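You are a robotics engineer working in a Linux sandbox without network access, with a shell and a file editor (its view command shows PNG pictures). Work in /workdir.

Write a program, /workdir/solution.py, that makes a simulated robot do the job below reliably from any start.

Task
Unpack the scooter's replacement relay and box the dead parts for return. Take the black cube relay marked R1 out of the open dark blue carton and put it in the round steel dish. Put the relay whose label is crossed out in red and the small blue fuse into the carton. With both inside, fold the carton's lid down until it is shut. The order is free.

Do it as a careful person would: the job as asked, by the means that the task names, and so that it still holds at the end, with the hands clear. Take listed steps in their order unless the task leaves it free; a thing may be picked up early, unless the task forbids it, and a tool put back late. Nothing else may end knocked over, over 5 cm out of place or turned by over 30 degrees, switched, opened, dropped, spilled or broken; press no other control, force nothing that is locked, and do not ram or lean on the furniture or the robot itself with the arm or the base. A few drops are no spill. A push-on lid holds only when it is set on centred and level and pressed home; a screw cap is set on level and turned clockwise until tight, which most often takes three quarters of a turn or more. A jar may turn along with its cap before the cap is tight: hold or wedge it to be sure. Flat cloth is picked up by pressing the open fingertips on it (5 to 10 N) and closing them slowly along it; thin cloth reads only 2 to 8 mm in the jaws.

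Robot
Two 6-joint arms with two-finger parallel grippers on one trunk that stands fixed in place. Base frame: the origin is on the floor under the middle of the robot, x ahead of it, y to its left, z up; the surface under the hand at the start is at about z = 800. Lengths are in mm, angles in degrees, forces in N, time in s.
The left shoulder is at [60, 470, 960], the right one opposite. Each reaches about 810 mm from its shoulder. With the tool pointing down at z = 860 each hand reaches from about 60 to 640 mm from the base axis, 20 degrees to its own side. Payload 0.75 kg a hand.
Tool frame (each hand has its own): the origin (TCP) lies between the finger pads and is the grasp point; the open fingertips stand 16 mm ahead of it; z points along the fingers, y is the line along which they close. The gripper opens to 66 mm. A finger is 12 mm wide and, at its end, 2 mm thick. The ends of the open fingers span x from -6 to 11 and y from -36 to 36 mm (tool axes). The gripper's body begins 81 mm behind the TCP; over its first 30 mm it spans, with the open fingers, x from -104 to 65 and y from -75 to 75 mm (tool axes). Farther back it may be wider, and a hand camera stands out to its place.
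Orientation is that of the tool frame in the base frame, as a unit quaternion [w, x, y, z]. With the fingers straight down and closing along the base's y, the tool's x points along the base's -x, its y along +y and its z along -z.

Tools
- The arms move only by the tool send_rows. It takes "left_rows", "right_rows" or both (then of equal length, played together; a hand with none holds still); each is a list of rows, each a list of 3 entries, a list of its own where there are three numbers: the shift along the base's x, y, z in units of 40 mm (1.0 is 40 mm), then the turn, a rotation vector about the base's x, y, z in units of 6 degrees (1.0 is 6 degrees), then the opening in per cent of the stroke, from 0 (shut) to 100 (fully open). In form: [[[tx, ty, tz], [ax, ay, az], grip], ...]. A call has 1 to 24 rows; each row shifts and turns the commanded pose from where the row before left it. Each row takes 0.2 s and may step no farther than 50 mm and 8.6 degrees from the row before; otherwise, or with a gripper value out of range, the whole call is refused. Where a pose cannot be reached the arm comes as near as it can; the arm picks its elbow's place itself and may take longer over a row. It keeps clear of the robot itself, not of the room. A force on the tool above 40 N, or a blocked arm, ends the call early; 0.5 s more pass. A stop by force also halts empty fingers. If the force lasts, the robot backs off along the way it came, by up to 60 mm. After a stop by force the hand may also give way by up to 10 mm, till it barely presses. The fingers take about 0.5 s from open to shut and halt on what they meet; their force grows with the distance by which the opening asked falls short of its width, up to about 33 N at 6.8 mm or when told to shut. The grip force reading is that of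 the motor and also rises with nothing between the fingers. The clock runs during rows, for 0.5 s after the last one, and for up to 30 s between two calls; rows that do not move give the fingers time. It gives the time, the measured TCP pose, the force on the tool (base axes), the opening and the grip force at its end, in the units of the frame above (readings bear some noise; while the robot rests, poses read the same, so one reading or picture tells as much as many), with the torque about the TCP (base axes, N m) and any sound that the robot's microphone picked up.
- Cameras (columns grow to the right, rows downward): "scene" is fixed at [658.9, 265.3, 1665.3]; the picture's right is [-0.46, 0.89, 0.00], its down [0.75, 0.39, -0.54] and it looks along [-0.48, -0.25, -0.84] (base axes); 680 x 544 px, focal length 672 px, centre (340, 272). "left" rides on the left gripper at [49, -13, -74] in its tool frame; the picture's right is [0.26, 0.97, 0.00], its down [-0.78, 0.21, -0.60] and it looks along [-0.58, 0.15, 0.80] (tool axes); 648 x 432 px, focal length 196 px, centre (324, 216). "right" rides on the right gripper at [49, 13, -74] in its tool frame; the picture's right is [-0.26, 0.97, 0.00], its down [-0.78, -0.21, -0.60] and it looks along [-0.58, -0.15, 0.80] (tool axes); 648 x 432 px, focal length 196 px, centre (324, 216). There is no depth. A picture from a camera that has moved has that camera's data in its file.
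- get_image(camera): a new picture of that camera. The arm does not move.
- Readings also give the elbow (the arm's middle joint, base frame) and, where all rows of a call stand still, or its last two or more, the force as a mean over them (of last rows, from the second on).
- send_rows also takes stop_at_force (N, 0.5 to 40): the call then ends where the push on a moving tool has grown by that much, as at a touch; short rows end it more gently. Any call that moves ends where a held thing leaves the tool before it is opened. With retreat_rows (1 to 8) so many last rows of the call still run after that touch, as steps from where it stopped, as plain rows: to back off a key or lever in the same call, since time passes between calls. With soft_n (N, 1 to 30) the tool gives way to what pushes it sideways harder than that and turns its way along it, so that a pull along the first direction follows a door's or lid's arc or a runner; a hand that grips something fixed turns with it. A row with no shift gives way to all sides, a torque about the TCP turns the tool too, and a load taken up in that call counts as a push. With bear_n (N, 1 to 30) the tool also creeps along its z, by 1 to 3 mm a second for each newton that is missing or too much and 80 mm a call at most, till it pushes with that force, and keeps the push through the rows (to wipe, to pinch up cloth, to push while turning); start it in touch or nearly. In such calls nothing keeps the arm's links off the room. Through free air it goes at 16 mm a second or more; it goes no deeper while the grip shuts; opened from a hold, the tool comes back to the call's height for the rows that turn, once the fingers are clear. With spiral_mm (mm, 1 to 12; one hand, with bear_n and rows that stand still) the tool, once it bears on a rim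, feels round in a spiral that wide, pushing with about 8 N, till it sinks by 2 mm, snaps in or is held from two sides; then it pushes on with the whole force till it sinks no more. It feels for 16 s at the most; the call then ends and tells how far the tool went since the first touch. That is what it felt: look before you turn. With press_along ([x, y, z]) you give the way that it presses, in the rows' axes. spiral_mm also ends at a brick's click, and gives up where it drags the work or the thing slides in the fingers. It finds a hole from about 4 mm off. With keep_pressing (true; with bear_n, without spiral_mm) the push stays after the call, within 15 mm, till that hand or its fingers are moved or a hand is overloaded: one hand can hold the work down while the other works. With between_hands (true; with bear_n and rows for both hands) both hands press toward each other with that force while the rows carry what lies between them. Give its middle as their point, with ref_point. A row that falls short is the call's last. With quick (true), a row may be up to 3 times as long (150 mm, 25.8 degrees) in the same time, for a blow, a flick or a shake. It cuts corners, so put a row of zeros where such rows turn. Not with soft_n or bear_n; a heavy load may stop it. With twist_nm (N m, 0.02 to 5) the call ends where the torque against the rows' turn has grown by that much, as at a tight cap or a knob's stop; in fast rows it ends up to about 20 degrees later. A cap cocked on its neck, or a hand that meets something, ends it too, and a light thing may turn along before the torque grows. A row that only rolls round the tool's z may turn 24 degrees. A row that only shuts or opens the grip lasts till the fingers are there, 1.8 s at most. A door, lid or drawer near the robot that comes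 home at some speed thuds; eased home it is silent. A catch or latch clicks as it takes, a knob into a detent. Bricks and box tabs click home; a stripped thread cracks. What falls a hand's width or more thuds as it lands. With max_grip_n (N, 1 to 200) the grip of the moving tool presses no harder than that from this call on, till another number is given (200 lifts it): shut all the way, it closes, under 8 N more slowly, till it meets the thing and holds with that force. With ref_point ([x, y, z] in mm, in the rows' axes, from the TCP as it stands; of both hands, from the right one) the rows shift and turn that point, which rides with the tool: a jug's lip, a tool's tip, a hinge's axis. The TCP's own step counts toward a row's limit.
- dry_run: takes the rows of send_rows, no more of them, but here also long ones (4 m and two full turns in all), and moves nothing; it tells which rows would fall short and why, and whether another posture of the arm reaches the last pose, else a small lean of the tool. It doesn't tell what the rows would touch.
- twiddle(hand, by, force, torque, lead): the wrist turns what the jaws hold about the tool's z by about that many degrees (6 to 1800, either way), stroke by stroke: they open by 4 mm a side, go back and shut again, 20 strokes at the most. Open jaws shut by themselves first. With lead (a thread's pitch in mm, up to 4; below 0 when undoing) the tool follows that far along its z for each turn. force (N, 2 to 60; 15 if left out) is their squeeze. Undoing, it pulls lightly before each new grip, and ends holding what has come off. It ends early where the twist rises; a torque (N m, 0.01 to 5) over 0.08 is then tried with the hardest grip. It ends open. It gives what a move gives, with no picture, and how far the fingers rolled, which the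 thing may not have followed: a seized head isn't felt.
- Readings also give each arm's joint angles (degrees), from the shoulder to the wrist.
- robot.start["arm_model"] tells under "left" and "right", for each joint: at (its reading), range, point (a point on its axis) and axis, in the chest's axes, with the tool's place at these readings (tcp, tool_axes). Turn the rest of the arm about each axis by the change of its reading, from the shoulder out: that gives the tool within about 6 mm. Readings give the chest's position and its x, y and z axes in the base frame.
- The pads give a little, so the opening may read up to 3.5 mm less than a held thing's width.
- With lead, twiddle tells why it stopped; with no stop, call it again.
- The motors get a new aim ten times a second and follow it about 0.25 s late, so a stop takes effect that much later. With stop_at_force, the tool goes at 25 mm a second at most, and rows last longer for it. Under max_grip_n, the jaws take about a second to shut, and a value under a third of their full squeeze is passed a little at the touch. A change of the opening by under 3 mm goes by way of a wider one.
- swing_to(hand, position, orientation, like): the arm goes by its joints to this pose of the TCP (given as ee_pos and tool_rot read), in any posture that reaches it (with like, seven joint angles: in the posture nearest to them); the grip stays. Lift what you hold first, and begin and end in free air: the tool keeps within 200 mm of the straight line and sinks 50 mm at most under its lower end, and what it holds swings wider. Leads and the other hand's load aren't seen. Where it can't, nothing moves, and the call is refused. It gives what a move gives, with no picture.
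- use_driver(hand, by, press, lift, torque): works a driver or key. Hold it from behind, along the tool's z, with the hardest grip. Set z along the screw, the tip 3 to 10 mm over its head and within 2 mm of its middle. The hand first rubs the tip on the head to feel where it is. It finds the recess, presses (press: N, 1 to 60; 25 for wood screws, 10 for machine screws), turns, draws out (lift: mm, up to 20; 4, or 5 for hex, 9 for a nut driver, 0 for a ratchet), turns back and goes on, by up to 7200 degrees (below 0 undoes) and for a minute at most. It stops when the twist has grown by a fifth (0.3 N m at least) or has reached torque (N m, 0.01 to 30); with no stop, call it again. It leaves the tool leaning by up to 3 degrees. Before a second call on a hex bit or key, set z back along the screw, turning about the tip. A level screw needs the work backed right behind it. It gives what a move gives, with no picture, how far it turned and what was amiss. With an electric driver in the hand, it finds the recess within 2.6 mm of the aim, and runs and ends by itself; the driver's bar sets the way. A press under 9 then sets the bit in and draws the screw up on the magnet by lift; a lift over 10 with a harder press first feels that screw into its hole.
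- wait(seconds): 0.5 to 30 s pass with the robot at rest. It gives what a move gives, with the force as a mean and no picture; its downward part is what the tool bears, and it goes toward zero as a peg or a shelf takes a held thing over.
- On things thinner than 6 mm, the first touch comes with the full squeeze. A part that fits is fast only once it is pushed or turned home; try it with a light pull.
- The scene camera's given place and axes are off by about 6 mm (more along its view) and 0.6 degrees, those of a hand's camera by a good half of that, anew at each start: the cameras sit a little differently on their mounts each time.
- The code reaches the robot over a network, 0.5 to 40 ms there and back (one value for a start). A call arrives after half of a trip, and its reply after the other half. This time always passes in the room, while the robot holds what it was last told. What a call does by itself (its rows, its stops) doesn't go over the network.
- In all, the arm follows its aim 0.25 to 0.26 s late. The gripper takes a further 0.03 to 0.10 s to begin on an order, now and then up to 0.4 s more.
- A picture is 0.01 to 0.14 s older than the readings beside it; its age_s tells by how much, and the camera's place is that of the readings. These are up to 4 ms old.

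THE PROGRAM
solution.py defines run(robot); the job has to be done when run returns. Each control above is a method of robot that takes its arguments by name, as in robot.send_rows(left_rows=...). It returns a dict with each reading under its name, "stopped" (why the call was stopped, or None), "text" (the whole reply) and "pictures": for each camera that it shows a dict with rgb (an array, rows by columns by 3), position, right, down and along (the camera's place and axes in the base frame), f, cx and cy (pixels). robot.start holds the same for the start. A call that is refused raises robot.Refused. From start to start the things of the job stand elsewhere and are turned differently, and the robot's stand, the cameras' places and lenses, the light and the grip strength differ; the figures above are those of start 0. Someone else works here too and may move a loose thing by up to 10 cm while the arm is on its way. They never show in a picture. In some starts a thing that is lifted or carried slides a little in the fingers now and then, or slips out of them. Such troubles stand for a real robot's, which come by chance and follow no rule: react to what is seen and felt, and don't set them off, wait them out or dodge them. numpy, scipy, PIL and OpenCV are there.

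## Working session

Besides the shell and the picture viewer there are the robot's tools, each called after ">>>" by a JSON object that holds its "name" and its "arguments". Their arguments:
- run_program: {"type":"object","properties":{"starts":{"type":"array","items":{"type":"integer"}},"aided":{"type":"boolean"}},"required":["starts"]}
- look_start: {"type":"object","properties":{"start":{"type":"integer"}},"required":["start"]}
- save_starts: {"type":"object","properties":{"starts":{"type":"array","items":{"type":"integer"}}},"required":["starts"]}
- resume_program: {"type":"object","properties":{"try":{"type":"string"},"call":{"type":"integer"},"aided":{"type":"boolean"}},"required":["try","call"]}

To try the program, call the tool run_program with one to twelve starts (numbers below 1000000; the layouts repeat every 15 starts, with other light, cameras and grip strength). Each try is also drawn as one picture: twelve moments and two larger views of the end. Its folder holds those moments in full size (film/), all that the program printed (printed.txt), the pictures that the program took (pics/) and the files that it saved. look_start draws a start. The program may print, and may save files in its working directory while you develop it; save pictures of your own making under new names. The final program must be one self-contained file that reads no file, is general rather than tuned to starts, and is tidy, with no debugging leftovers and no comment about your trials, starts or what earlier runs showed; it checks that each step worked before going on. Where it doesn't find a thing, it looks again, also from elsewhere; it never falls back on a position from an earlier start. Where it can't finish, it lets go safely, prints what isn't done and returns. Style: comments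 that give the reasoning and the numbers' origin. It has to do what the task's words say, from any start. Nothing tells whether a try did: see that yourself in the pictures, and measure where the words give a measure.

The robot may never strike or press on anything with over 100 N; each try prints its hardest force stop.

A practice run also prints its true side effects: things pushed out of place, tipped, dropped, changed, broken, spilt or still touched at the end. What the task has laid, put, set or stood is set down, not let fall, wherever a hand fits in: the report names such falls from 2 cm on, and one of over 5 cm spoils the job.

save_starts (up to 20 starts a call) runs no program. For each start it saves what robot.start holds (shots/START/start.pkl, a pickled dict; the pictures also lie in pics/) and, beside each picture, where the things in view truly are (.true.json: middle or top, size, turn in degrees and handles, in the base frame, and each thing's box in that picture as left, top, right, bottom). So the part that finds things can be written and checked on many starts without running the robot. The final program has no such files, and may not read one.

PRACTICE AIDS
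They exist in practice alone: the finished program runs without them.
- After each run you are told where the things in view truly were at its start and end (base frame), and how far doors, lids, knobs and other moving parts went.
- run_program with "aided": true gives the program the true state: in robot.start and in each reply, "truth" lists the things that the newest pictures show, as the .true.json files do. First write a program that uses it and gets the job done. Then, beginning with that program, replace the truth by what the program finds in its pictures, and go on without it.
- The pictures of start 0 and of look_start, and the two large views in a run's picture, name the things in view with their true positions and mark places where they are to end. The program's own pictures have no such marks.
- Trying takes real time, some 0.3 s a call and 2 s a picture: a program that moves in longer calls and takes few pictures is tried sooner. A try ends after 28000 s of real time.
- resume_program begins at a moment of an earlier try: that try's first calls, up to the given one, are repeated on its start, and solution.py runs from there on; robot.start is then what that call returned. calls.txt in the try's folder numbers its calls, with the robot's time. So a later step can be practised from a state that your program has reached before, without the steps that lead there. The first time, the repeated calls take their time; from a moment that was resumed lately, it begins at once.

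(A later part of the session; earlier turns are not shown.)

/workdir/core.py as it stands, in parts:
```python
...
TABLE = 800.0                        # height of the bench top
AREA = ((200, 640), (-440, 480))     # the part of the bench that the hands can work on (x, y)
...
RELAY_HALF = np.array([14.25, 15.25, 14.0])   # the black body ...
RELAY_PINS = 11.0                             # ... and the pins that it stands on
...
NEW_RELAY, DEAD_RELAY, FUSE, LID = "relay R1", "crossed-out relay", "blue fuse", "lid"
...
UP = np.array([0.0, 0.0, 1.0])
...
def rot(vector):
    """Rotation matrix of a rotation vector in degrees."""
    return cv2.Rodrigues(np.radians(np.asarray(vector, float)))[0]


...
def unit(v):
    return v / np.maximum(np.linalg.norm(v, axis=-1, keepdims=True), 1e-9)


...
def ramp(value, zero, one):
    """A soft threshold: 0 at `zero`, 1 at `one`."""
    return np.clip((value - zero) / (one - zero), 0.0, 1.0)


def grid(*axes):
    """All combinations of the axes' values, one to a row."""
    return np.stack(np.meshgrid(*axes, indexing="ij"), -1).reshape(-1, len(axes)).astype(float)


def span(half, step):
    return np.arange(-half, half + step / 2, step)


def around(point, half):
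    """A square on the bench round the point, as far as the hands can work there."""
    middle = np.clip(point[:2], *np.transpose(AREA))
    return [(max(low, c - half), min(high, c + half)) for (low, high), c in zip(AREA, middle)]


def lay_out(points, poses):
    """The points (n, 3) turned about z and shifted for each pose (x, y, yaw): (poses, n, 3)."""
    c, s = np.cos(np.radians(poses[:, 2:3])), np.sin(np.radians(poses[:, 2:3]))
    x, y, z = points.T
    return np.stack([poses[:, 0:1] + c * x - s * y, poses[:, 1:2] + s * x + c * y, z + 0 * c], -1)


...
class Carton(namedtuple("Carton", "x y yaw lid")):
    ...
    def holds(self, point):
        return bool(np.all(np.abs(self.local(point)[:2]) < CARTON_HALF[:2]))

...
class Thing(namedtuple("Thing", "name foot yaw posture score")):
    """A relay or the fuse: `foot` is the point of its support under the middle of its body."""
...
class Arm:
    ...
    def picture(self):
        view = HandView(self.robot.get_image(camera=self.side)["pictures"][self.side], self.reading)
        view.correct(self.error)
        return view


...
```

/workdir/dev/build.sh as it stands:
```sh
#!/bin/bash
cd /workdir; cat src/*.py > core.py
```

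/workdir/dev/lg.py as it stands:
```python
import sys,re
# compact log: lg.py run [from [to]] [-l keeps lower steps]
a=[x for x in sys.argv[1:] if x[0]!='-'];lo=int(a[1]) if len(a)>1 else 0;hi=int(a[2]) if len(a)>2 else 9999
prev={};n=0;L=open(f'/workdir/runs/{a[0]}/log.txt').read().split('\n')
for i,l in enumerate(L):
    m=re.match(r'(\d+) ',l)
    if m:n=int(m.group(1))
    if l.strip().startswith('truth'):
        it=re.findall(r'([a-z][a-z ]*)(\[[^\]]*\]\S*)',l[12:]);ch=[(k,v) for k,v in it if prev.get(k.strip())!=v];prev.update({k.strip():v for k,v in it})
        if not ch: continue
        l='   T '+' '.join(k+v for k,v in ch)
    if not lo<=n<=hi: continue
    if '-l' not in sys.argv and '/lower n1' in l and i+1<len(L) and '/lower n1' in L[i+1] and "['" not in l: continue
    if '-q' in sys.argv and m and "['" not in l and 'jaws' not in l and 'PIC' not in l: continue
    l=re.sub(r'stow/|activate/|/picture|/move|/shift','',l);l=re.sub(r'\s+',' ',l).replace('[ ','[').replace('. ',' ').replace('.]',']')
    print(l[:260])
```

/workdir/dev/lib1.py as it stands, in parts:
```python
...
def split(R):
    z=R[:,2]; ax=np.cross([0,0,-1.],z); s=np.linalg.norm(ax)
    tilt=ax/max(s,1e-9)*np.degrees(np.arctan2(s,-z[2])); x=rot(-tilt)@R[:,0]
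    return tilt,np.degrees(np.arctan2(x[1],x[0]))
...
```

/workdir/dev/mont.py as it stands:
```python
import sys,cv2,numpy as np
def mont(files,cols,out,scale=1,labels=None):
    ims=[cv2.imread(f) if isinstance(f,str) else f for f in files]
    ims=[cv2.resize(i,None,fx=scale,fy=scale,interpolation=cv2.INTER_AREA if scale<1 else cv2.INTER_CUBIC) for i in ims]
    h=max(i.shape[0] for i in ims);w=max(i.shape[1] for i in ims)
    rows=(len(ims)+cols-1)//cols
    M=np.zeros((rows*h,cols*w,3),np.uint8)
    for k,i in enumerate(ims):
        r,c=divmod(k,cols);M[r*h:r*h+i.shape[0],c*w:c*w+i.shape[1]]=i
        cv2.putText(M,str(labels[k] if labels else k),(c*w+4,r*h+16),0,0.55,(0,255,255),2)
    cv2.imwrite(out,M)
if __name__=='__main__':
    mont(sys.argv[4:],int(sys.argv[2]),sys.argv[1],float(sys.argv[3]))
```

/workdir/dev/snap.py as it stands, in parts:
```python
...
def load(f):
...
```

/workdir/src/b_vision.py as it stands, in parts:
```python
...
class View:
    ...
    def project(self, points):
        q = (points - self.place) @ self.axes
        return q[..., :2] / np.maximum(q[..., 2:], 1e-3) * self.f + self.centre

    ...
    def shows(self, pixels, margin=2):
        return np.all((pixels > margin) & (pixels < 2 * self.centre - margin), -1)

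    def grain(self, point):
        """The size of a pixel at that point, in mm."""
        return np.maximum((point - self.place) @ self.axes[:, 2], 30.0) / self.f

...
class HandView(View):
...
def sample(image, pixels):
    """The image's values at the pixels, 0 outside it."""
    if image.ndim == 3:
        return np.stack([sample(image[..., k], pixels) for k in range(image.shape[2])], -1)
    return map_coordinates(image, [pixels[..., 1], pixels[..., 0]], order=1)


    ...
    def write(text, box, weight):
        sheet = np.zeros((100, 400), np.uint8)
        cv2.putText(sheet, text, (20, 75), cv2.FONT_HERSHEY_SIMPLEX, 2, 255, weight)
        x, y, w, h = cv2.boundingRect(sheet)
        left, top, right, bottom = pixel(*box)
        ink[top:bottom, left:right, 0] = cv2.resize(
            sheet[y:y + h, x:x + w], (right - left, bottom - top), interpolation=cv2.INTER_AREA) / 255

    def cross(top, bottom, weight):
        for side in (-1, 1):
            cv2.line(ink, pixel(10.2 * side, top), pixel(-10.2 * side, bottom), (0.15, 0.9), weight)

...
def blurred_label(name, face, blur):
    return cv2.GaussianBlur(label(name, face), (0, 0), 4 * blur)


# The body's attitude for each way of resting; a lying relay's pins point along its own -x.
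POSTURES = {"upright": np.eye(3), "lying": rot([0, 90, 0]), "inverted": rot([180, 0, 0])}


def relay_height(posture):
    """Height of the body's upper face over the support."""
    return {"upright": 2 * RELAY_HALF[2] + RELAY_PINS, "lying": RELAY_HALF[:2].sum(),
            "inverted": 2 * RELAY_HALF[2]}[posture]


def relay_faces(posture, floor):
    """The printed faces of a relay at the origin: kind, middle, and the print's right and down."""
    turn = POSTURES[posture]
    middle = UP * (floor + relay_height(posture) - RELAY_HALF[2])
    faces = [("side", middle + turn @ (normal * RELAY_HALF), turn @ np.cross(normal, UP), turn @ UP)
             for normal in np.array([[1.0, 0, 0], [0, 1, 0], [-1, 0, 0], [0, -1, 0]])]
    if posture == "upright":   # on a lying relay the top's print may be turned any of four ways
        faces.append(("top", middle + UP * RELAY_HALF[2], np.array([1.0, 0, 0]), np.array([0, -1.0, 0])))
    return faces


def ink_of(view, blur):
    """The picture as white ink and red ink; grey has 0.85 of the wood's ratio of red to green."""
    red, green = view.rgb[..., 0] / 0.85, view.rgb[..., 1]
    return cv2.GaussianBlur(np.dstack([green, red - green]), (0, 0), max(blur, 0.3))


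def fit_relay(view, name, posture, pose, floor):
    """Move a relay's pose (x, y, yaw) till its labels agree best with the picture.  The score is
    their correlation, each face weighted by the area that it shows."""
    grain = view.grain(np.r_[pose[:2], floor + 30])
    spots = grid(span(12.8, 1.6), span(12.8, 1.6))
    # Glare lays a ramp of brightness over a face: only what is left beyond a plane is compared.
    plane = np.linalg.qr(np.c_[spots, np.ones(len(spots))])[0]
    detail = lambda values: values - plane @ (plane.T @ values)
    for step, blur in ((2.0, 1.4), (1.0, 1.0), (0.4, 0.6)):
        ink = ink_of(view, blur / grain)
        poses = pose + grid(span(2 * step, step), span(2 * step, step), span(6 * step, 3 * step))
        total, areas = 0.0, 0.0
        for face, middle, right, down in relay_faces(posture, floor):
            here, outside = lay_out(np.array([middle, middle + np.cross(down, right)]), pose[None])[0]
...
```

>>> {"name": "run_program", "arguments": {"starts": [40,41,42,43,44,48], "aided": true}}

```text
start 40: the program ran to its end; ended at 191 s after 177 calls; force stops 0; side effects: relay held was dropped, not set down; fuse was dropped, not set down; relay was let fall 11 cm into its place; blown fuse was let fall 13 cm into its place; picture: runs/016_start40/film.png
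truly, at the start (base frame, mm): relay middle [340.0, 50.0, 824.0], turned -90.0 degrees; steel dish middle [298.0, 302.0, 812.0], turned 126.0 degrees; crossed-out relay middle [448.0, -182.0, 820.0], turned 10.0 degrees; controller carton top [340.0, 50.0, 804.0], turned -90.0 degrees; blown fuse middle [297.0, -130.0, 802.0], turned -90.0 degrees; controller carton middle [340.0, 50.0, 836.0], turned -90.0 degrees; carton lid middle [422.0, 50.0, 949.0], turned to 95.0 degrees (shut 0.0, open 170.0); blue ring lug middle [491.0, -76.0, 803.0], turned -85.0 degrees; relay middle [510.0, 50.0, 820.0], turned -40.0 degrees; green ring lug middle [525.0, -64.0, 803.0], turned -89.0 degrees; relay middle [530.0, 180.0, 820.0], turned -76.0 degrees; yellow ring lug middle [559.0, -52.0, 803.0], turned -93.0 degrees; socket wrench middle [515.0, -284.0, 806.0], turned -82.0 degrees
truly, at the end (base frame, mm): relay middle [318.0, 176.0, 820.0], turned -90.0 degrees; steel dish middle [298.0, 302.0, 812.0], turned 126.0 degrees; crossed-out relay middle [390.0, -213.0, 814.0], turned 34.0 degrees; controller carton top [340.0, 50.0, 804.0], turned -90.0 degrees; blown fuse middle [317.0, -77.0, 802.0], turned -87.0 degrees; controller carton middle [340.0, 50.0, 836.0], turned -90.0 degrees; carton lid middle [422.0, 50.0, 949.0], turned to 95.0 degrees (shut 0.0, open 170.0); socket wrench middle [515.0, -284.0, 806.0], turned -82.0 degrees; blue ring lug middle [491.0, -76.0, 803.0], turned -85.0 degrees; blue phase wire middle [573.0, -179.0, 804.0]; green ring lug middle [525.0, -64.0, 803.0], turned -89.0 degrees; green phase wire middle [594.0, -164.0, 804.0]; yellow ring lug middle [559.0, -52.0, 803.0], turned -93.0 degrees; yellow phase wire middle [614.0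, -150.0, 804.0]; insulating tape middle [520.0, -440.0, 809.0], turned -90.0 degrees; black battery wire middle [643.0, -85.0, 804.0]
truly, parts that move: carton lid turns from 0 (shut) to 170 (open) degrees: 95 at the start, 95 to 95 on the way, 95 at the end; left bench drawer slides from 0 (shut) to 320 (open) mm: 0 at the start, 0 to 0 on the way, 0 at the end; right bench drawer slides from 0 (shut) to 320 (open) mm: 0 at the start, 0 to 0 on the way, 0 at the end; tester power switch turns from -16 (shut) to 16 (open) degrees: -16 at the start, -16 to -16 on the way, -16 at the end; relay test button slides from 0 (shut) to 4 (open) mm: -0 at the start, -0 to -0 on the way, -0 at the end
Setback: the relay R1 slipped out of the fingers.
relay R1 [318. 176. 820.] 0
Setback: the blue fuse slipped out of the fingers.
blue fuse [317. -77. 802.] 87
Setback: the crossed-out relay slipped out of the fingers.
crossed-out relay [ 390. -213.  814.] 90
calls 177 pics 46 cpu 23

start 41: the program ran to its end; ended at 231 s after 230 calls; force stops 0; side effects: relay held was dropped, not set down; relay was dropped, not set down; fuse was dropped, not set down; relay was let fall 12 cm into its place; crossed-out relay was let fall 10 cm into its place; blown fuse was let fall 7 cm into its place; picture: runs/016_start41/film.png
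truly, at the start (base frame, mm): relay middle [390.0, 50.0, 824.0], turned -90.0 degrees; steel dish middle [388.0, 290.0, 812.0], turned -88.0 degrees; crossed-out relay middle [430.0, -209.0, 820.0], turned -51.0 degrees; controller carton top [390.0, 50.0, 804.0], turned -90.0 degrees; blown fuse middle [347.0, -130.0, 802.0], turned -90.0 degrees; controller carton middle [390.0, 50.0, 836.0], turned -90.0 degrees; carton lid middle [472.0, 50.0, 949.0], turned to 95.0 degrees (shut 0.0, open 170.0); blue ring lug middle [541.0, -76.0, 803.0], turned -85.0 degrees; relay middle [560.0, 50.0, 820.0], turned -40.0 degrees; green ring lug middle [575.0, -64.0, 803.0], turned -89.0 degrees
truly, at the end (base frame, mm): relay middle [395.0, 252.0, 814.0], turned -59.0 degrees; steel dish middle [395.0, 338.0, 812.0], turned -79.0 degrees; crossed-out relay middle [289.0, -263.0, 814.0], turned 23.0 degrees; controller carton top [390.0, 50.0, 804.0], turned -90.0 degrees; blown fuse middle [347.0, -133.0, 802.0], turned -91.0 degrees; controller carton middle [390.0, 50.0, 836.0], turned -90.0 degrees; carton lid middle [472.0, 50.0, 949.0], turned to 95.0 degrees (shut 0.0, open 170.0); socket wrench middle [565.0, -284.0, 806.0], turned -81.0 degrees; blue ring lug middle [541.0, -76.0, 803.0], turned -85.0 degrees; insulating tape middle [570.0, -440.0, 809.0], turned -90.0 degrees; green ring lug middle [575.0, -64.0, 803.0], turned -89.0 degrees; blue phase wire middle [623.0, -179.0, 804.0]; green phase wire middle [644.0, -164.0, 804.0]; yellow ring lug middle [609.0, -52.0, 803.0], turned -93.0 degrees; yellow phase wire middle [664.0, -149.0, 804.0]; relay middle [560.0, 50.0, 820.0], turned -40.0 degrees
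truly, parts that move: carton lid turns from 0 (shut) to 170 (open) degrees: 95 at the start, 95 to 95 on the way, 95 at the end; right bench drawer slides from 0 (shut) to 320 (open) mm: 0 at the start, 0 to 0 on the way, 0 at the end; left bench drawer slides from 0 (shut) to 320 (open) mm: 0 at the start, 0 to 0 on the way, 0 at the end; tester power switch turns from -16 (shut) to 16 (open) degrees: -16 at the start, -16 to -16 on the way, -16 at the end; relay test button slides from 0 (shut) to 4 (open) mm: -0 at the start, -0 to -0 on the way, -0 at the end
Setback: the relay R1 slipped out of the fingers.
relay R1 [395. 252. 814.] 90
Setback: the blue fuse slipped out of the fingers.
blue fuse [ 347. -133.  802.] 87
Setback: the crossed-out relay slipped out of the fingers.
crossed-out relay [ 289. -263.  814.] 90
calls 230 pics 48 cpu 26

start 42: the program ran to its end; ended at 206 s after 181 calls; force stops 0; side effects: relay held was dropped, not set down; relay was dropped, not set down; fuse was dropped, not set down; relay was let fall 12 cm into its place; crossed-out relay was let fall 11 cm into its place; blown fuse was let fall 13 cm into its place; picture: runs/016_start42/film.png
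truly, at the start (base frame, mm): relay middle [340.0, 0.0, 824.0], turned -90.0 degrees; steel dish middle [336.0, 223.0, 812.0], turned 6.0 degrees; crossed-out relay middle [445.0, -176.0, 820.0], turned -93.0 degrees; controller carton top [340.0, 0.0, 804.0], turned -90.0 degrees; blown fuse middle [297.0, -180.0, 802.0], turned -90.0 degrees; controller carton middle [340.0, 0.0, 836.0], turned -90.0 degrees; carton lid middle [422.0, 0.0, 949.0], turned to 95.0 degrees (shut 0.0, open 170.0); blue ring lug middle [491.0, -126.0, 803.0], turned -85.0 degrees; green ring lug middle [525.0, -114.0, 803.0], turned -89.0 degrees; relay middle [510.0, 0.0, 820.0], turned -40.0 degrees; relay middle [530.0, 130.0, 820.0], turned -76.0 degrees; socket wrench middle [515.0, -334.0, 806.0], turned -81.0 degrees; yellow ring lug middle [559.0, -102.0, 803.0], turned -93.0 degrees; blue phase wire middle [573.0, -229.0, 804.0]; green phase wire middle [594.0, -214.0, 804.0]
truly, at the end (base frame, mm): relay middle [387.0, 118.0, 815.0], turned -173.0 degrees; steel dish middle [336.0, 224.0, 812.0], turned 6.0 degrees; crossed-out relay middle [316.0, -210.0, 820.0], turned -94.0 degrees; controller carton top [340.0, 0.0, 804.0], turned -90.0 degrees; blown fuse middle [234.0, -135.0, 802.0], turned -116.0 degrees; controller carton middle [340.0, 0.0, 836.0], turned -90.0 degrees; carton lid middle [422.0, -1.0, 949.0], turned to 95.0 degrees (shut 0.0, open 170.0); blue ring lug middle [491.0, -126.0, 803.0], turned -85.0 degrees; green ring lug middle [525.0, -114.0, 803.0], turned -89.0 degrees; socket wrench middle [515.0, -334.0, 806.0], turned -81.0 degrees; blue phase wire middle [573.0, -229.0, 804.0]; yellow ring lug middle [559.0, -102.0, 803.0], turned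 -93.0 degrees; green phase wire middle [594.0, -214.0, 804.0]; relay middle [510.0, 0.0, 820.0], turned -40.0 degrees; yellow phase wire middle [614.0, -199.0, 804.0]; black battery wire middle [643.0, -135.0, 804.0]
truly, parts that move: carton lid turns from 0 (shut) to 170 (open) degrees: 95 at the start, 95 to 95 on the way, 95 at the end; left bench drawer slides from 0 (shut) to 320 (open) mm: 0 at the start, 0 to 0 on the way, 0 at the end; right bench drawer slides from 0 (shut) to 320 (open) mm: 0 at the start, 0 to 0 on the way, 0 at the end; tester power switch turns from -16 (shut) to 16 (open) degrees: -16 at the start, -16 to -16 on the way, -16 at the end; relay test button slides from 0 (shut) to 4 (open) mm: -0 at the start, -0 to -0 on the way, -0 at the end
Setback: the relay R1 slipped out of the fingers.
relay R1 [387. 118. 815.] 90
Setback: the blue fuse slipped out of the fingers.
blue fuse [ 234. -135.  802.] 87
Setback: the crossed-out relay slipped out of the fingers.
crossed-out relay [ 316. -210.  820.] 0
calls 181 pics 44 cpu 25

start 43: the program ran to its end; ended at 196 s after 179 calls; force stops 0; side effects: relay held was dropped, not set down; relay was dropped, not set down; fuse was dropped, not set down; relay was let fall 11 cm into its place; crossed-out relay was let fall 10 cm into its place; blown fuse was let fall 12 cm into its place; picture: runs/016_start43/film.png
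truly, at the start (base frame, mm): relay middle [390.0, 0.0, 824.0], turned -90.0 degrees; steel dish middle [364.0, 204.0, 812.0], turned 17.0 degrees; crossed-out relay middle [425.0, -198.0, 820.0], turned 110.0 degrees; controller carton top [390.0, 0.0, 804.0], turned -90.0 degrees; blown fuse middle [347.0, -180.0, 802.0], turned -90.0 degrees; controller carton middle [390.0, 0.0, 836.0], turned -90.0 degrees; carton lid middle [472.0, 0.0, 949.0], turned to 95.0 degrees (shut 0.0, open 170.0); blue ring lug middle [541.0, -126.0, 803.0], turned -85.0 degrees; relay middle [560.0, 0.0, 820.0], turned -40.0 degrees; relay middle [580.0, 130.0, 820.0], turned -76.0 degrees
truly, at the end (base frame, mm): relay middle [382.0, 58.0, 818.0], turned -99.0 degrees; steel dish middle [364.0, 204.0, 812.0], turned 17.0 degrees; crossed-out relay middle [336.0, -157.0, 815.0], turned 83.0 degrees; controller carton top [390.0, 0.0, 804.0], turned -90.0 degrees; blown fuse middle [379.0, -59.0, 806.0], turned -89.0 degrees; controller carton middle [390.0, 0.0, 836.0], turned -90.0 degrees; carton lid middle [472.0, 0.0, 949.0], turned to 95.0 degrees (shut 0.0, open 170.0); blue ring lug middle [541.0, -126.0, 803.0], turned -85.0 degrees; relay middle [560.0, 0.0, 820.0], turned -40.0 degrees; socket wrench middle [565.0, -334.0, 806.0], turned -82.0 degrees; relay middle [580.0, 130.0, 820.0], turned -76.0 degrees; lead battery middle [590.0, 340.0, 851.0], turned 2.0 degrees
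truly, parts that move: carton lid turns from 0 (shut) to 170 (open) degrees: 95 at the start, 95 to 95 on the way, 95 at the end; left bench drawer slides from 0 (shut) to 320 (open) mm: 0 at the start, 0 to 0 on the way, 0 at the end; right bench drawer slides from 0 (shut) to 320 (open) mm: 0 at the start, 0 to 0 on the way, 0 at the end; tester power switch turns from -16 (shut) to 16 (open) degrees: -16 at the start, -16 to -16 on the way, -16 at the end; relay test button slides from 0 (shut) to 4 (open) mm: -0 at the start, -0 to -0 on the way, -0 at the end
Setback: the relay R1 slipped out of the fingers.
relay R1 [382.  58. 818.] 90
Setback: the blue fuse slipped out of the fingers.
blue fuse [379. -59. 806.] 87
Setback: the crossed-out relay slipped out of the fingers.
crossed-out relay [ 336. -157.  815.] 90
calls 179 pics 45 cpu 29

start 44: the program ran to its end; ended at 202 s after 178 calls; force stops 0; side effects: relay held was dropped, not set down; relay was dropped, not set down; fuse was dropped, not set down; relay was let fall 5 cm into its place; crossed-out relay was let fall 10 cm into its place; blown fuse was let fall 13 cm into its place; picture: runs/016_start44/film.png
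truly, at the start (base frame, mm): relay middle [390.0, 0.0, 824.0], turned -90.0 degrees; steel dish middle [403.0, 170.0, 812.0], turned 13.0 degrees; crossed-out relay middle [509.0, -223.0, 820.0], turned -39.0 degrees; controller carton top [390.0, 0.0, 804.0], turned -90.0 degrees; blown fuse middle [347.0, -180.0, 802.0], turned -90.0 degrees; controller carton middle [390.0, 0.0, 836.0], turned -90.0 degrees; carton lid middle [472.0, 0.0, 949.0], turned to 95.0 degrees (shut 0.0, open 170.0); blue ring lug middle [541.0, -126.0, 803.0], turned -85.0 degrees; relay middle [560.0, 0.0, 820.0], turned -40.0 degrees; relay middle [580.0, 130.0, 820.0], turned -76.0 degrees
truly, at the end (base frame, mm): relay middle [377.0, 44.0, 818.0], turned -48.0 degrees; steel dish middle [403.0, 170.0, 812.0], turned 13.0 degrees; crossed-out relay middle [465.0, -200.0, 814.0], turned 2.0 degrees; controller carton top [390.0, 0.0, 804.0], turned -90.0 degrees; blown fuse middle [385.0, -126.0, 802.0], turned 128.0 degrees; controller carton middle [390.0, 0.0, 836.0], turned -90.0 degrees; carton lid middle [472.0, 0.0, 949.0], turned to 95.0 degrees (shut 0.0, open 170.0); blue ring lug middle [541.0, -126.0, 803.0], turned -85.0 degrees; green ring lug middle [575.0, -114.0, 803.0], turned -89.0 degrees; blue phase wire middle [623.0, -229.0, 804.0]; socket wrench middle [565.0, -334.0, 806.0], turned -81.0 degrees; yellow ring lug middle [609.0, -102.0, 803.0], turned -93.0 degrees; green phase wire middle [644.0, -214.0, 804.0]; yellow phase wire middle [664.0, -199.0, 804.0]; relay middle [560.0, 0.0, 820.0], turned -40.0 degrees; black battery wire middle [693.0, -135.0, 804.0]
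truly, parts that move: carton lid turns from 0 (shut) to 170 (open) degrees: 95 at the start, 95 to 95 on the way, 95 at the end; left bench drawer slides from 0 (shut) to 320 (open) mm: 0 at the start, 0 to 0 on the way, 0 at the end; right bench drawer slides from 0 (shut) to 320 (open) mm: 0 at the start, 0 to 0 on the way, 0 at the end; tester power switch turns from -16 (shut) to 16 (open) degrees: -16 at the start, -16 to -16 on the way, -16 at the end; relay test button slides from 0 (shut) to 4 (open) mm: -0 at the start, -0 to -0 on the way, -0 at the end
Setback: the relay R1 slipped out of the fingers.
relay R1 [377.  44. 818.] 90
Setback: the blue fuse slipped out of the fingers.
blue fuse [ 385. -126.  802.] 87
Setback: the crossed-out relay slipped out of the fingers.
crossed-out relay [ 465. -200.  814.] 90
calls 178 pics 44 cpu 29

start 48: the program ran to its end; ended at 244 s after 218 calls; force stops 0; side effects: relay was dropped, not set down; fuse was dropped, not set down; crossed-out relay was let fall 10 cm into its place; blown fuse was let fall 6 cm into its place; picture: runs/016_start48/film.png
truly, at the start (base frame, mm): relay middle [340.0, 0.0, 824.0], turned -90.0 degrees; steel dish middle [275.0, 257.0, 812.0], turned -133.0 degrees; crossed-out relay middle [385.0, -231.0, 820.0], turned 105.0 degrees; controller carton top [340.0, 0.0, 804.0], turned -90.0 degrees; blown fuse middle [297.0, -180.0, 802.0], turned -90.0 degrees; controller carton middle [340.0, 0.0, 836.0], turned -90.0 degrees; carton lid middle [422.0, 0.0, 949.0], turned to 95.0 degrees (shut 0.0, open 170.0); relay middle [530.0, 130.0, 820.0], turned -76.0 degrees; relay middle [510.0, 0.0, 820.0], turned -40.0 degrees; blue ring lug middle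 [491.0, -126.0, 803.0], turned -85.0 degrees; green ring lug middle [525.0, -114.0, 803.0], turned -89.0 degrees; lead battery middle [540.0, 340.0, 851.0], turned 2.0 degrees
truly, at the end (base frame, mm): relay middle [338.0, 5.0, 824.0], turned -90.0 degrees; steel dish middle [275.0, 257.0, 812.0], turned -133.0 degrees; crossed-out relay middle [334.0, -226.0, 820.0], turned 96.0 degrees; controller carton top [340.0, 0.0, 804.0], turned -90.0 degrees; blown fuse middle [335.0, -182.0, 802.0], turned -77.0 degrees; controller carton middle [340.0, 0.0, 836.0], turned -90.0 degrees; carton lid middle [422.0, 0.0, 949.0], turned to 95.0 degrees (shut 0.0, open 170.0); blue ring lug middle [491.0, -126.0, 803.0], turned -85.0 degrees; socket wrench middle [515.0, -334.0, 806.0], turned -82.0 degrees; green ring lug middle [525.0, -114.0, 803.0], turned -89.0 degrees; blue phase wire middle [573.0, -229.0, 804.0]; yellow ring lug middle [559.0, -102.0, 803.0], turned -93.0 degrees; green phase wire middle [594.0, -214.0, 804.0]; yellow phase wire middle [614.0, -200.0, 804.0]; relay middle [510.0, 0.0, 820.0], turned -40.0 degrees; black battery wire middle [643.0, -135.0, 804.0]
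truly, parts that move: carton lid turns from 0 (shut) to 170 (open) degrees: 95 at the start, 95 to 95 on the way, 95 at the end; left bench drawer slides from 0 (shut) to 320 (open) mm: 0 at the start, 0 to 0 on the way, 0 at the end; right bench drawer slides from 0 (shut) to 320 (open) mm: 0 at the start, 0 to 0 on the way, 0 at the end; tester power switch turns from -16 (shut) to 16 (open) degrees: -16 at the start, -16 to -16 on the way, -16 at the end; relay test button slides from 0 (shut) to 4 (open) mm: -0 at the start, -0 to -0 on the way, -0 at the end
Setback: the relay R1 slipped out of the fingers.
relay R1 [338.   5. 824.] 0
Setback: the blue fuse slipped out of the fingers.
blue fuse [ 335. -182.  802.] 87
Setback: the crossed-out relay slipped out of the fingers.
crossed-out relay [ 334. -226.  820.] 0
calls 218 pics 48 cpu 50
```

```bash
cd /workdir/dev; python3 lg.py 016_start41 30 50 -q | cut -c1-220; cat > t_drop.py <<'EOF'
from snap import *
def relays(v):
    out=[]
    for t in v.d['truth'] or []:
        if t['name'] in('relay','crossed-out relay'):
            c=np.array(t['centre']);out.append((t['name'],c,t['tilt'],t['yaw'],t))
    return out
if __name__=='__main__':
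    ims=[];lab=[]
    for run in sys.argv[1:]:
        for f in sorted(glob.glob(f'/workdir/runs/{run}/snap_*')):
            v=load(f)
            for n,c,tilt,yaw,t in relays(v):
                if 60<tilt<120 and c[2]<830:
                    p=v.project(c);r=int(32/v.grain(c))
                    if not v.shows(p,8): continue
                    im=cv2.getRectSubPix(v.bgr,(2*r,2*r),tuple(map(float,p)));ims.append(cv2.resize(im,(128,128),interpolation=cv2.INTER_CUBIC));lab.append(f"{run[-2:]}:{f.split('_')[-2]}{v.cam[0]}")
    print(len(ims));k=max(1,len(ims)//60+1);mont(ims[::k],10,'m1.png',1.0,lab[::k])
EOF
python3 t_drop.py 016_start4{0,1,2,3,4}
```

```text
31 t32 l pick/jaws n1 d[0 0 0] p[393.8 49.2 837.2] h-0 F[-9.9, 12.3, 2.2] w27.6 g31.7 r533 
32 t33 l pick/jaws n1 d[0 0 0] p[393.8 49.2 837.2] h0 F[-8.9, 11.5, 1.4] w27.6 g31.5 r533 
35 PIC scene put/scene
 T relay[390 51 932]-90.0/3
 TEST drop of relay R1 at row 4
Setback: the relay R1 slipped out of the fingers.
37 t40 l jaws n1 d[0 0 0] p[393.2 225 957.9] h0 F[9.7, -8.9, -1.4] w46.2 g0.0 r444 
38 PIC left look
 T relay[395 252 814]-59.0/90 steel d[395 338 812]-79.0/0
 seen dish [395.5 286.5 800 ] carton [398 48.8 -0.1 95.1] (38, 0)
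40 PIC scene overview/scene
 seen relay R[438.1 -210.5 800 ]310 upright 0.77 blue fu[352.2 -131.5 800 ]-177 flat 0.81 crossed[437.9 -210.4 800 ]310 upright 0.83 dish [402.5 334 800 ] carton [398 48.8 -0.1 95.1] (88, 2)
42 PIC left look
 seen blue fu[352.6 -133.4 800 ]176 flat 0.83 crossed[438.4 -212.9 800 ]309 upright 0.87 dish [402.5 334 800 ] carton [399.3 47.4 -0.1 95.1] (62, 0)
44 PIC left look
 seen blue fu[354 -133.5 800 ]174 flat 0.63 crossed[441.4 -211.5 800 ]309 upright 0.84 dish [402.5 334 800 ] carton [398.4 49.6 0.5 95.1] (95, 0)
46 PIC left look
 seen crossed[438 -212 800]308 upright 0.86 dish [402 338 800] carton [397.6 50.1 0.3 95.1] (34, 0)
48 PIC left look
 seen dish [404.5 339 800 ] carton [399.1 49 0.5 95.1] (54, 12)
relay R1 [395 252 814] 90
50 PIC left look
 seen dish [401 335.5 800 ] carton [396.5 47.9 -0.2 95.1] (35, 2)
164
```

View /workdir/dev/m1.png

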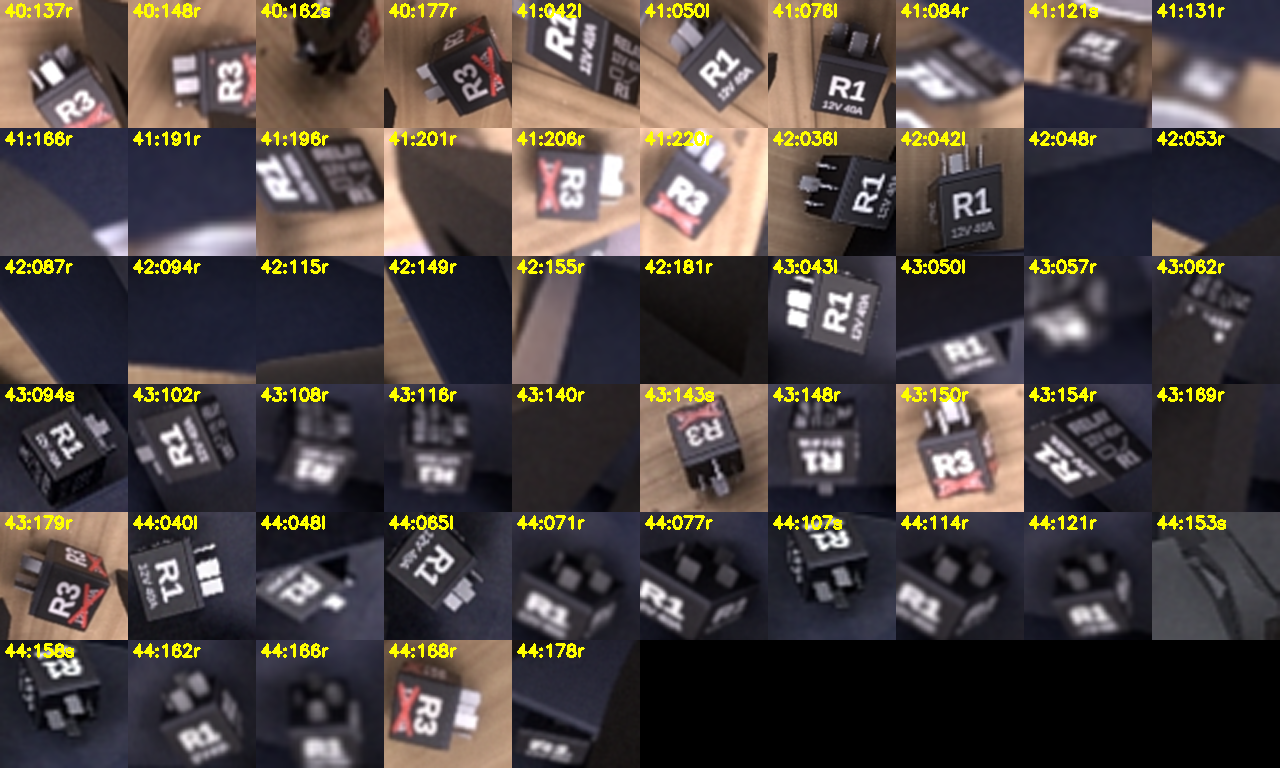

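```bash
cd /workdir && python3 - <<'EOF'
p='src/b_vision.py';s=open(p).read()
a=s.index("# The body's attitude for each way")
s=s[:a]+'''# The body's attitude for each way of resting; a lying relay's pins point along its own -x.
POSTURES = {"upright": np.eye(3), "lying": rot([0, 90, 0])}


def relay_height(posture):
    """Height of the body's upper face over the support."""
    return 2 * RELAY_HALF[2] + RELAY_PINS if posture == "upright" else RELAY_HALF[:2].sum()


def relay_faces(posture, floor):
    """The faces of a relay at the origin: which print each bears, its middle, and the print's right
    and down.  On a lying relay the top's print may be turned any of four ways; it is left out."""
    turn, (x, y, z) = POSTURES[posture], np.eye(3)
    middle = UP * (floor + relay_height(posture) - RELAY_HALF[2])
    faces = [("side", normal, np.cross(normal, z), z) for normal in (x, y, -x, -y)]
    faces += [("top" if posture == "upright" else None, z, x, -y), (None, -z, x, y)]
    return [(face, middle + turn @ (normal * RELAY_HALF), turn @ right, turn @ down)
            for face, normal, right, down in faces]


def ink_of(view, blur):
    """The picture as white ink and red ink; grey has 0.85 of the wood's ratio of red to green."""
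    red, green = view.rgb[..., 0] / 0.85, view.rgb[..., 1]
    return cv2.GaussianBlur(np.dstack([green, red - green]), (0, 0), max(blur, 0.3))


def fit_relay(view, name, posture, pose, floor):
    """Move a relay's pose (x, y, yaw) till its labels agree best with the picture.  The score is
    their correlation, each face weighted by the area that it shows."""
    grain = view.grain(np.r_[pose[:2], floor + 30])
    spots = grid(span(12.8, 1.6), span(12.8, 1.6))
    shown = []
    for face, middle, right, down in relay_faces(posture, floor):
        here, outside = lay_out(np.array([middle, middle + np.cross(down, right)]), pose[None])[0]
        area = (outside - here) @ unit(view.place - here)
        if area > 0.25:
            shown.append((face, area ** 2, middle + spots[:, :1] * right + spots[:, 1:] * down))
    # Glare lays a ramp of brightness over a face: only what is left beyond a plane is compared.
    plane = np.linalg.qr(np.c_[spots, np.ones(len(spots))])[0]
    detail = lambda values: values - plane @ (plane.T @ values)
    for step, blur in ((2.0, 1.4), (1.0, 1.0), (0.4, 0.6)):
        ink = ink_of(view, blur / grain)
        poses = pose + grid(span(2 * step, step), span(2 * step, step), span(6 * step, 3 * step))
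        score, weights = np.zeros(len(poses)), 0.0
        for face, weight, points in shown:
            if face:
                seen = detail(sample(ink, view.project(lay_out(points, poses))))
                drawn = detail(sample(blurred_label(name, face, np.hypot(blur, 0.9 * grain)), 87.5 + 4 * spots))
                # The added 0.02 of contrast keeps mere grain from correlating.
                size = np.sqrt(((seen ** 2).sum((1, 2)) + len(spots) * 0.02 ** 2) * (drawn ** 2).sum())
                score, weights = score + weight * (seen * drawn).sum((1, 2)) / size, weights + weight
        pose = poses[score.argmax()]
    faces = [view.project(lay_out(points, pose[None])[0]) for _, _, points in shown]
    wood = max((sample(view.wood, pixels).mean() for pixels in faces), default=1)
    pale = max((np.percentile(sample(view.light, pixels), 30) for pixels in faces), default=0)
    return Thing(name, np.r_[pose[:2], floor], pose[2], posture, (score.max() / max(weights, 0.3), wood, pale, grain))


def spot_relay(view, name, posture, area):
    """The few poses (x, y, yaw) at which such a relay is most likely.  The picture is laid flat at
    the height of its upper face and searched for that face's print at every turn."""
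    xs, ys = (np.arange(*ends, 1.5) for ends in area)
    spots = grid(span(15, 1.5), span(15, 1.5))
    disc = (np.hypot(*spots.T) < 14.3).astype(np.float32).reshape(21, 21)
    sweep = lambda image, kernel: cv2.filter2D(image, -1, kernel, borderType=cv2.BORDER_REPLICATE)
    grain = 1.2 * (view.place[2] - TABLE - 35) / view.f   # mm a pixel, for a view a little aslant
    face, middle, right, down = max(relay_faces(posture, TABLE + 2), key=lambda face: face[1][2])
    pixels = view.project(grid(xs, ys, middle[2:])).reshape(len(xs), len(ys), 2)
    flat = sample(ink_of(view, 1.2 / grain), pixels)
    spread = (sweep(flat ** 2, disc) - sweep(flat, disc) ** 2 / disc.sum()).sum(2)
    spread = np.sqrt(np.maximum(spread, 0) + disc.sum() * 0.03 ** 2)
    upper = blurred_label(name, face, np.hypot(1.2, 0.9 * grain))
    yaws, scores = np.arange(0, 360, 15), []
    for yaw in yaws:
        axes = rot(yaw * UP) @ np.c_[right, down]
        drawn = sample(upper, 87.5 + 4 * spots @ axes[:2]).reshape(21, 21, 2)
        drawn = (drawn - drawn[disc > 0].mean(0)) * disc[..., None]
        scores.append(sum(sweep(flat[..., k], drawn[..., k]) for k in (0, 1)) / np.linalg.norm(drawn))
    bare = ramp(sweep(sample(view.wood, pixels), disc) / disc.sum(), 0.55, 0.3)   # a label has no wood in it
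    score, turn = np.max(scores, 0) / spread * bare * view.shows(pixels), np.argmax(scores, 0)
    for _ in range(4):
        i, j = np.unravel_index(score.argmax(), score.shape)
        if score[i, j] > 0.45:
            yield np.array([xs[i], ys[j], yaws[turn[i, j]]])
        score[max(i - 6, 0):i + 7, max(j - 6, 0):j + 7] = 0
'''
open(p,'w').write(s)
EOF
bash dev/build.sh; cd dev; cat > t_rel.py <<'EOF'
from snap import *
from multiprocessing import Pool
import core,re
def truth(v,run):
    """relays on a support: id, centre (shifted into the view's frame), tilt"""
    T=v.d['truth'] or [];c0=[t for t in T if t['name']=='controller carton' and 'centre' in t]
    out=[]
    for t in T:
        if t['name'] in('relay','crossed-out relay'):
            c=np.array(t['centre']);n='R3' if t['name'][0]=='c' else 'RX' if t['tilt']>170 and c[0]>500 else 'R1'
            out.append((n,c,t['tilt']))
    return out
def one(f):
    v=load(f)
    if v.carton is None or 'calibrate' in v.d['where'] or not v.d['truth']: return []
    dish=v.d['dish'];fl=lambda p:TABLE+(4 if v.carton.holds(np.r_[p[:2],800]) else 3 if dish is not None and np.linalg.norm(p[:2]-dish[:2])<39 else 0)
    area=AREA if v.cam=='scene' else around(v.tcp,170);T=truth(v,f);R=[]
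    for name,id_,rival in ((NEW_RELAY,'R1',DEAD_RELAY),(DEAD_RELAY,'R3',NEW_RELAY)):
        for post in POSTURES:
            for pose in spot_relay(v,name,post,area):
                t=fit_relay(v,name,post,pose,fl(pose))
                if t.score[0]<0.6: continue
                r=fit_relay(v,rival,post,np.r_[t.foot[:2],t.yaw],t.foot[2]).score[0]
                px=v.project(t.foot+UP*20);near=min(T,key=lambda x:np.linalg.norm(v.project(x[1])-px),default=None)
                what='none'
                if near and np.linalg.norm(v.project(near[1])-px)*v.grain(near[1])<38:
                    what=near[0]+('held' if near[1][2]>835 else 'up' if near[2]<30 else 'lie' if near[2]<150 else 'inv')
                ok=what==id_+('up' if post=='upright' else 'lie') and np.linalg.norm(near[1][:2]-t.foot[:2])<20
                R.append(dict(f=f.split('/')[-2]+':'+f.split('_')[-2],cam=v.cam,where=v.d['where'],id=id_,post=post,s=t.score[0],wood=t.score[1],pale=t.score[2],grain=t.score[3],rival=r,what=what,ok=ok,foot=t.foot,yaw=t.yaw))
    return R
if __name__=='__main__':
    fs=sorted(f for p in sys.argv[1:] for f in glob.glob(f'/workdir/runs/{p}/snap_*'));print(len(fs))
    R=sum(Pool(2).map(one,fs),[]);pickle.dump(R,open('rel.pkl','wb'))
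EOF
time OMP_NUM_THREADS=1 python3 t_rel.py '016*' '01[45]*'
cat > t_rel2.py <<'EOF'
import pickle,numpy as np,collections
np.set_printoptions(precision=2,suppress=True,linewidth=200)
R=pickle.load(open('rel.pkl','rb'))
for id_ in('R1','R3'):
  for post in('upright','lying'):
    for cam in('scene','hand'):
      G=[r for r in R if r['id']==id_ and r['post']==post and (r['cam']=='scene')==(cam=='scene')]
      ok=[r for r in G if r['ok'] and r['s']>.7]
      pc=lambda L,k,q:np.percentile([k(r) for r in L],q) if L else None
      print(id_,post,cam,'true',len(ok),'s',pc(ok,lambda r:r['s'],[5,25,50]),'wood',pc(ok,lambda r:r['wood'],[50,90,100]),'pale',pc(ok,lambda r:r['pale'],[50,90,100]),'s-rival',pc(ok,lambda r:r['s']-r['rival'],[0,10,50]))
      for w in sorted({r['what'] for r in G if not r['ok']}):
        B=sorted([r for r in G if not r['ok'] and r['what']==w and r['s']>.72 and r['s']>r['rival']],key=lambda r:-r['s'])
        if B and 'held' not in w: print('     false',w,len(B),' '.join(f"[{r['f'][1:3]}.{r['f'][9:]} {r['s']:.2f} w{r['wood']:.2f} p{r['pale']:.1f}]" for r in B[:4]))
EOF
python3 t_rel2.py
```

```text
592
R1 upright scene true 61 s [0.71 0.76 0.86] wood [0.   0.03 0.7 ] pale [-0.53 -0.38 -0.2 ] s-rival [0.19 0.23 0.32]
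R1 upright hand true 71 s [0.84 0.88 0.9 ] wood [0.   0.   0.77] pale [-0.68 -0.45  0.28] s-rival [0.3  0.33 0.44]
R1 lying scene true 16 s [0.72 0.82 0.85] wood [0.   0.11 0.12] pale [-0.78 -0.71 -0.7 ] s-rival [0.12 0.12 0.13]
     false R1up 7 [16.48:184 0.89 w0.00 p-1.3] [16.48:116 0.89 w0.00 p-1.3] [16.48:037 0.89 w0.00 p-1.3] [16.48:072 0.89 w0.00 p-1.4]
     false R3lie 2 [16.40:167 0.83 w0.42 p-0.6] [16.40:140 0.82 w0.42 p-0.6]
     false RXinv 13 [14.310:032 0.86 w1.00 p-0.4] [14.310:180 0.86 w1.00 p-0.4] [16.41:035 0.81 w0.92 p-0.5] [15.22:194 0.81 w1.00 p-0.4]
     false none 68 [14.310:094 0.86 w1.00 p-0.3] [14.310:147 0.85 w1.00 p-0.4] [14.207:032 0.83 w0.31 p-1.4] [16.41:121 0.81 w0.92 p-0.5]
R1 lying hand true 43 s [0.71 0.86 0.89] wood [0.   0.04 0.06] pale [-0.82 -0.67 -0.59] s-rival [0.06 0.12 0.16]
     false R1lie 1 [16.43:039 0.73 w0.00 p-1.5]
     false R1up 4 [16.48:086 0.84 w0.00 p-1.5] [14.310:012 0.73 w0.00 p-0.9] [14.516:012 0.73 w0.00 p-0.9] [15.22:012 0.72 w0.00 p-0.9]
     false none 4 [14.629:021 0.79 w0.00 p-1.7] [14.516:182 0.75 w0.20 p-2.0] [15.22:012 0.73 w0.20 p-1.9] [16.48:048 0.72 w0.21 p-1.8]
R3 upright scene true 75 s [0.73 0.8  0.84] wood [0.33 0.47 0.55] pale [-0.48 -0.35 -0.28] s-rival [0.04 0.04 0.1 ]
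R3 upright hand true 74 s [0.86 0.9  0.92] wood [0.08 0.23 0.66] pale [-0.67 -0.49 -0.23] s-rival [0.08 0.19 0.28]
R3 lying scene true 4 s [0.82 0.86 0.88] wood [0.35 0.39 0.41] pale [-0.48 -0.34 -0.32] s-rival [0.01 0.02 0.03]
     false R3up 10 [15.22:204 0.85 w0.01 p-1.3] [15.22:220 0.85 w0.01 p-1.3] [15.22:212 0.85 w0.01 p-1.3] [15.22:216 0.85 w0.01 p-1.3]
R3 lying hand true 22 s [0.84 0.89 0.91] wood [0.12 0.41 0.55] pale [-0.51 -0.4  -0.16] s-rival [0.   0.02 0.07]
     false R3lie 1 [16.40:146 0.92 w0.06 p-0.8]
real	4m40.845s
user	8m56.316s
sys	0m5.312s
```

```bash
cd /workdir/dev; cat > t_rel3.py <<'EOF'
from snap import *
from multiprocessing import Pool
np.set_printoptions(precision=2)
R=[r for r in pickle.load(open('rel.pkl','rb')) if r['s']>.72 and 'held' not in r['what']]
def feat(g):
    v=load(g[0]['f']);out=[]
    for r in g:
        pose=np.r_[r['foot'][:2],r['yaw']];spots=grid(span(11.2,1.6),span(11.2,1.6));ink=ink_of(v,0.6/r['grain']);S=[];W=[]
        for face,m,ri,do in relay_faces(r['post'],r['foot'][2]):
            here,o=lay_out(np.array([m,m+np.cross(do,ri)]),pose[None])[0];a=(o-here)@unit(v.place-here)
            if a>.25:
                px=v.project(lay_out(m+spots[:,:1]*ri+spots[:,1:]*do,pose[None])[0])
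                if face:S.append((a,sample(ink,px)))
                W.append((sample(v.wood,px)*(sample(v.light,px)>-9)).mean() if face is None else 0)
        s=max(S,key=lambda x:x[0])[1];r['red']=np.percentile(s[:,1],95)/np.percentile(s[:,0],95);r['wood2']=max(W);out.append(r)
    return out
G={}
for r in R:G.setdefault(r['f'],[]).append(r)
R=sum(Pool(2).map(feat,list(G.values())),[])
for post in('upright','lying'):
    for w in('R1up','R3up','R1lie','R3lie','RXinv','none'):
        for id_ in('R1','R3'):
            g=[r for r in R if r['post']==post and r['what']==w and r['id']==id_]
            if g: print(post,id_,'on',w,len(g),'red',np.percentile([r['red'] for r in g],[0,10,50,90,100]),'wood2',np.percentile([r['wood2'] for r in g],[0,10,50,90,100]),'s',np.percentile([r['s'] for r in g],[50,90,100]))
pickle.dump(R,open('rel3.pkl','wb'))
EOF
OMP_NUM_THREADS=1 python3 t_rel3.py
```

```text
upright R1 on R1up 127 red [0.   0.01 0.01 0.02 0.08] wood2 [0. 0. 0. 0. 0.] s [0.88 0.92 0.93]
upright R1 on R3up 24 red [0.42 0.44 0.45 0.54 0.56] wood2 [0. 0. 0. 0. 0.] s [0.77 0.77 0.78]
upright R3 on R3up 149 red [0.35 0.44 0.53 0.68 0.81] wood2 [0. 0. 0. 0. 0.] s [0.88 0.94 0.96]
lying R1 on R1up 11 red [0.01 0.01 0.02 0.02 0.02] wood2 [0. 0. 0. 0. 0.] s [0.79 0.89 0.89]
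lying R3 on R1up 4 red [0.02 0.02 0.02 0.02 0.02] wood2 [0. 0. 0. 0. 0.] s [0.74 0.74 0.74]
lying R1 on R3up 6 red [0.4 0.4 0.4 0.4 0.4] wood2 [0. 0. 0. 0. 0.] s [0.8 0.8 0.8]
lying R3 on R3up 10 red [0.39 0.39 0.4  0.48 0.49] wood2 [0.   0.   0.   0.94 0.95] s [0.85 0.85 0.85]
lying R1 on R1lie 54 red [0.   0.01 0.01 0.01 0.02] wood2 [0.   0.   0.   0.01 0.03] s [0.89 0.91 0.92]
lying R3 on R1lie 32 red [0.   0.01 0.01 0.01 0.01] wood2 [0.   0.   0.   0.01 0.01] s [0.74 0.75 0.77]
lying R1 on R3lie 29 red [0.26 0.28 0.33 0.43 0.52] wood2 [0.   0.   0.   0.   0.01] s [0.84 0.87 0.87]
lying R3 on R3lie 29 red [0.26 0.27 0.33 0.43 0.52] wood2 [0.   0.   0.   0.01 0.02] s [0.9  0.92 0.94]
lying R1 on RXinv 13 red [0.06 0.06 0.07 0.08 0.08] wood2 [0.96 1.   1.   1.   1.  ] s [0.8  0.85 0.86]
lying R1 on none 72 red [-0.05 -0.04  0.03  0.11  0.15] wood2 [0.   0.   0.   0.96 1.  ] s [0.76 0.8  0.86]
```

```bash
cd /workdir/dev; cat > t_rel4.py <<'EOF'
from snap import *
R=[r for r in pickle.load(open('rel3.pkl','rb')) if r['post']=='lying' and r['id']=='R1' and r['what']=='none' and r['wood']<.2]
R.sort(key=lambda r:-r['s']);print(len(R));ims=[];lab=[];seen=set()
for r in R:
    k=(r['f'].split(':')[0],tuple((r['foot']/30).round()))
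    if k in seen: continue
    seen.add(k);v=load(r['f']);c=r['foot']+UP*28;p=v.project(c);q=int(40/v.grain(c))
    ims.append(cv2.resize(cv2.getRectSubPix(v.bgr,(2*q,2*q),tuple(map(float,p))),(150,150)));lab.append(f"{r['s']:.2f} {r['cam'][0]} p{r['pale']:.1f}");print(r['f'],r['foot'])
mont(ims,8,'m1.png',1.0,lab)
EOF
python3 t_rel4.py
```

```text
57
014_start629:021 [256.7  51.9 800. ]
016_start43:137 [394.5 -62.  804. ]
014_start104:204 [537.5 355.5 800. ]
014_start310:180 [519.5 401.5 800. ]
015_start104:160 [537.5 355.5 800. ]
014_start413:185 [575.1 395.1 800. ]
015_start22:040 [527.4 401.5 800. ]
014_start413:185 [541.  437.4 800. ]
016_start48:179 [540.5 365.  800. ]
015_start22:220 [498.5 451.4 800. ]
016_start44:153 [590.6 354.6 800. ]
014_start842:148 [335.4  -9.9 804. ]
015_start22:102 [476.5 394.5 800. ]
014_start516:182 [211.5  48.7 800. ]
014_start207:191 [363.9 197.3 803. ]
014_start516:156 [491.4 359.  800. ]
015_start22:012 [228.6 -17.7 800. ]
016_start43:094 [ 230.6 -218.5  800. ]
015_start104:194 [625.4 311.4 800. ]
014_start104:038 [625.  312.1 800. ]
```

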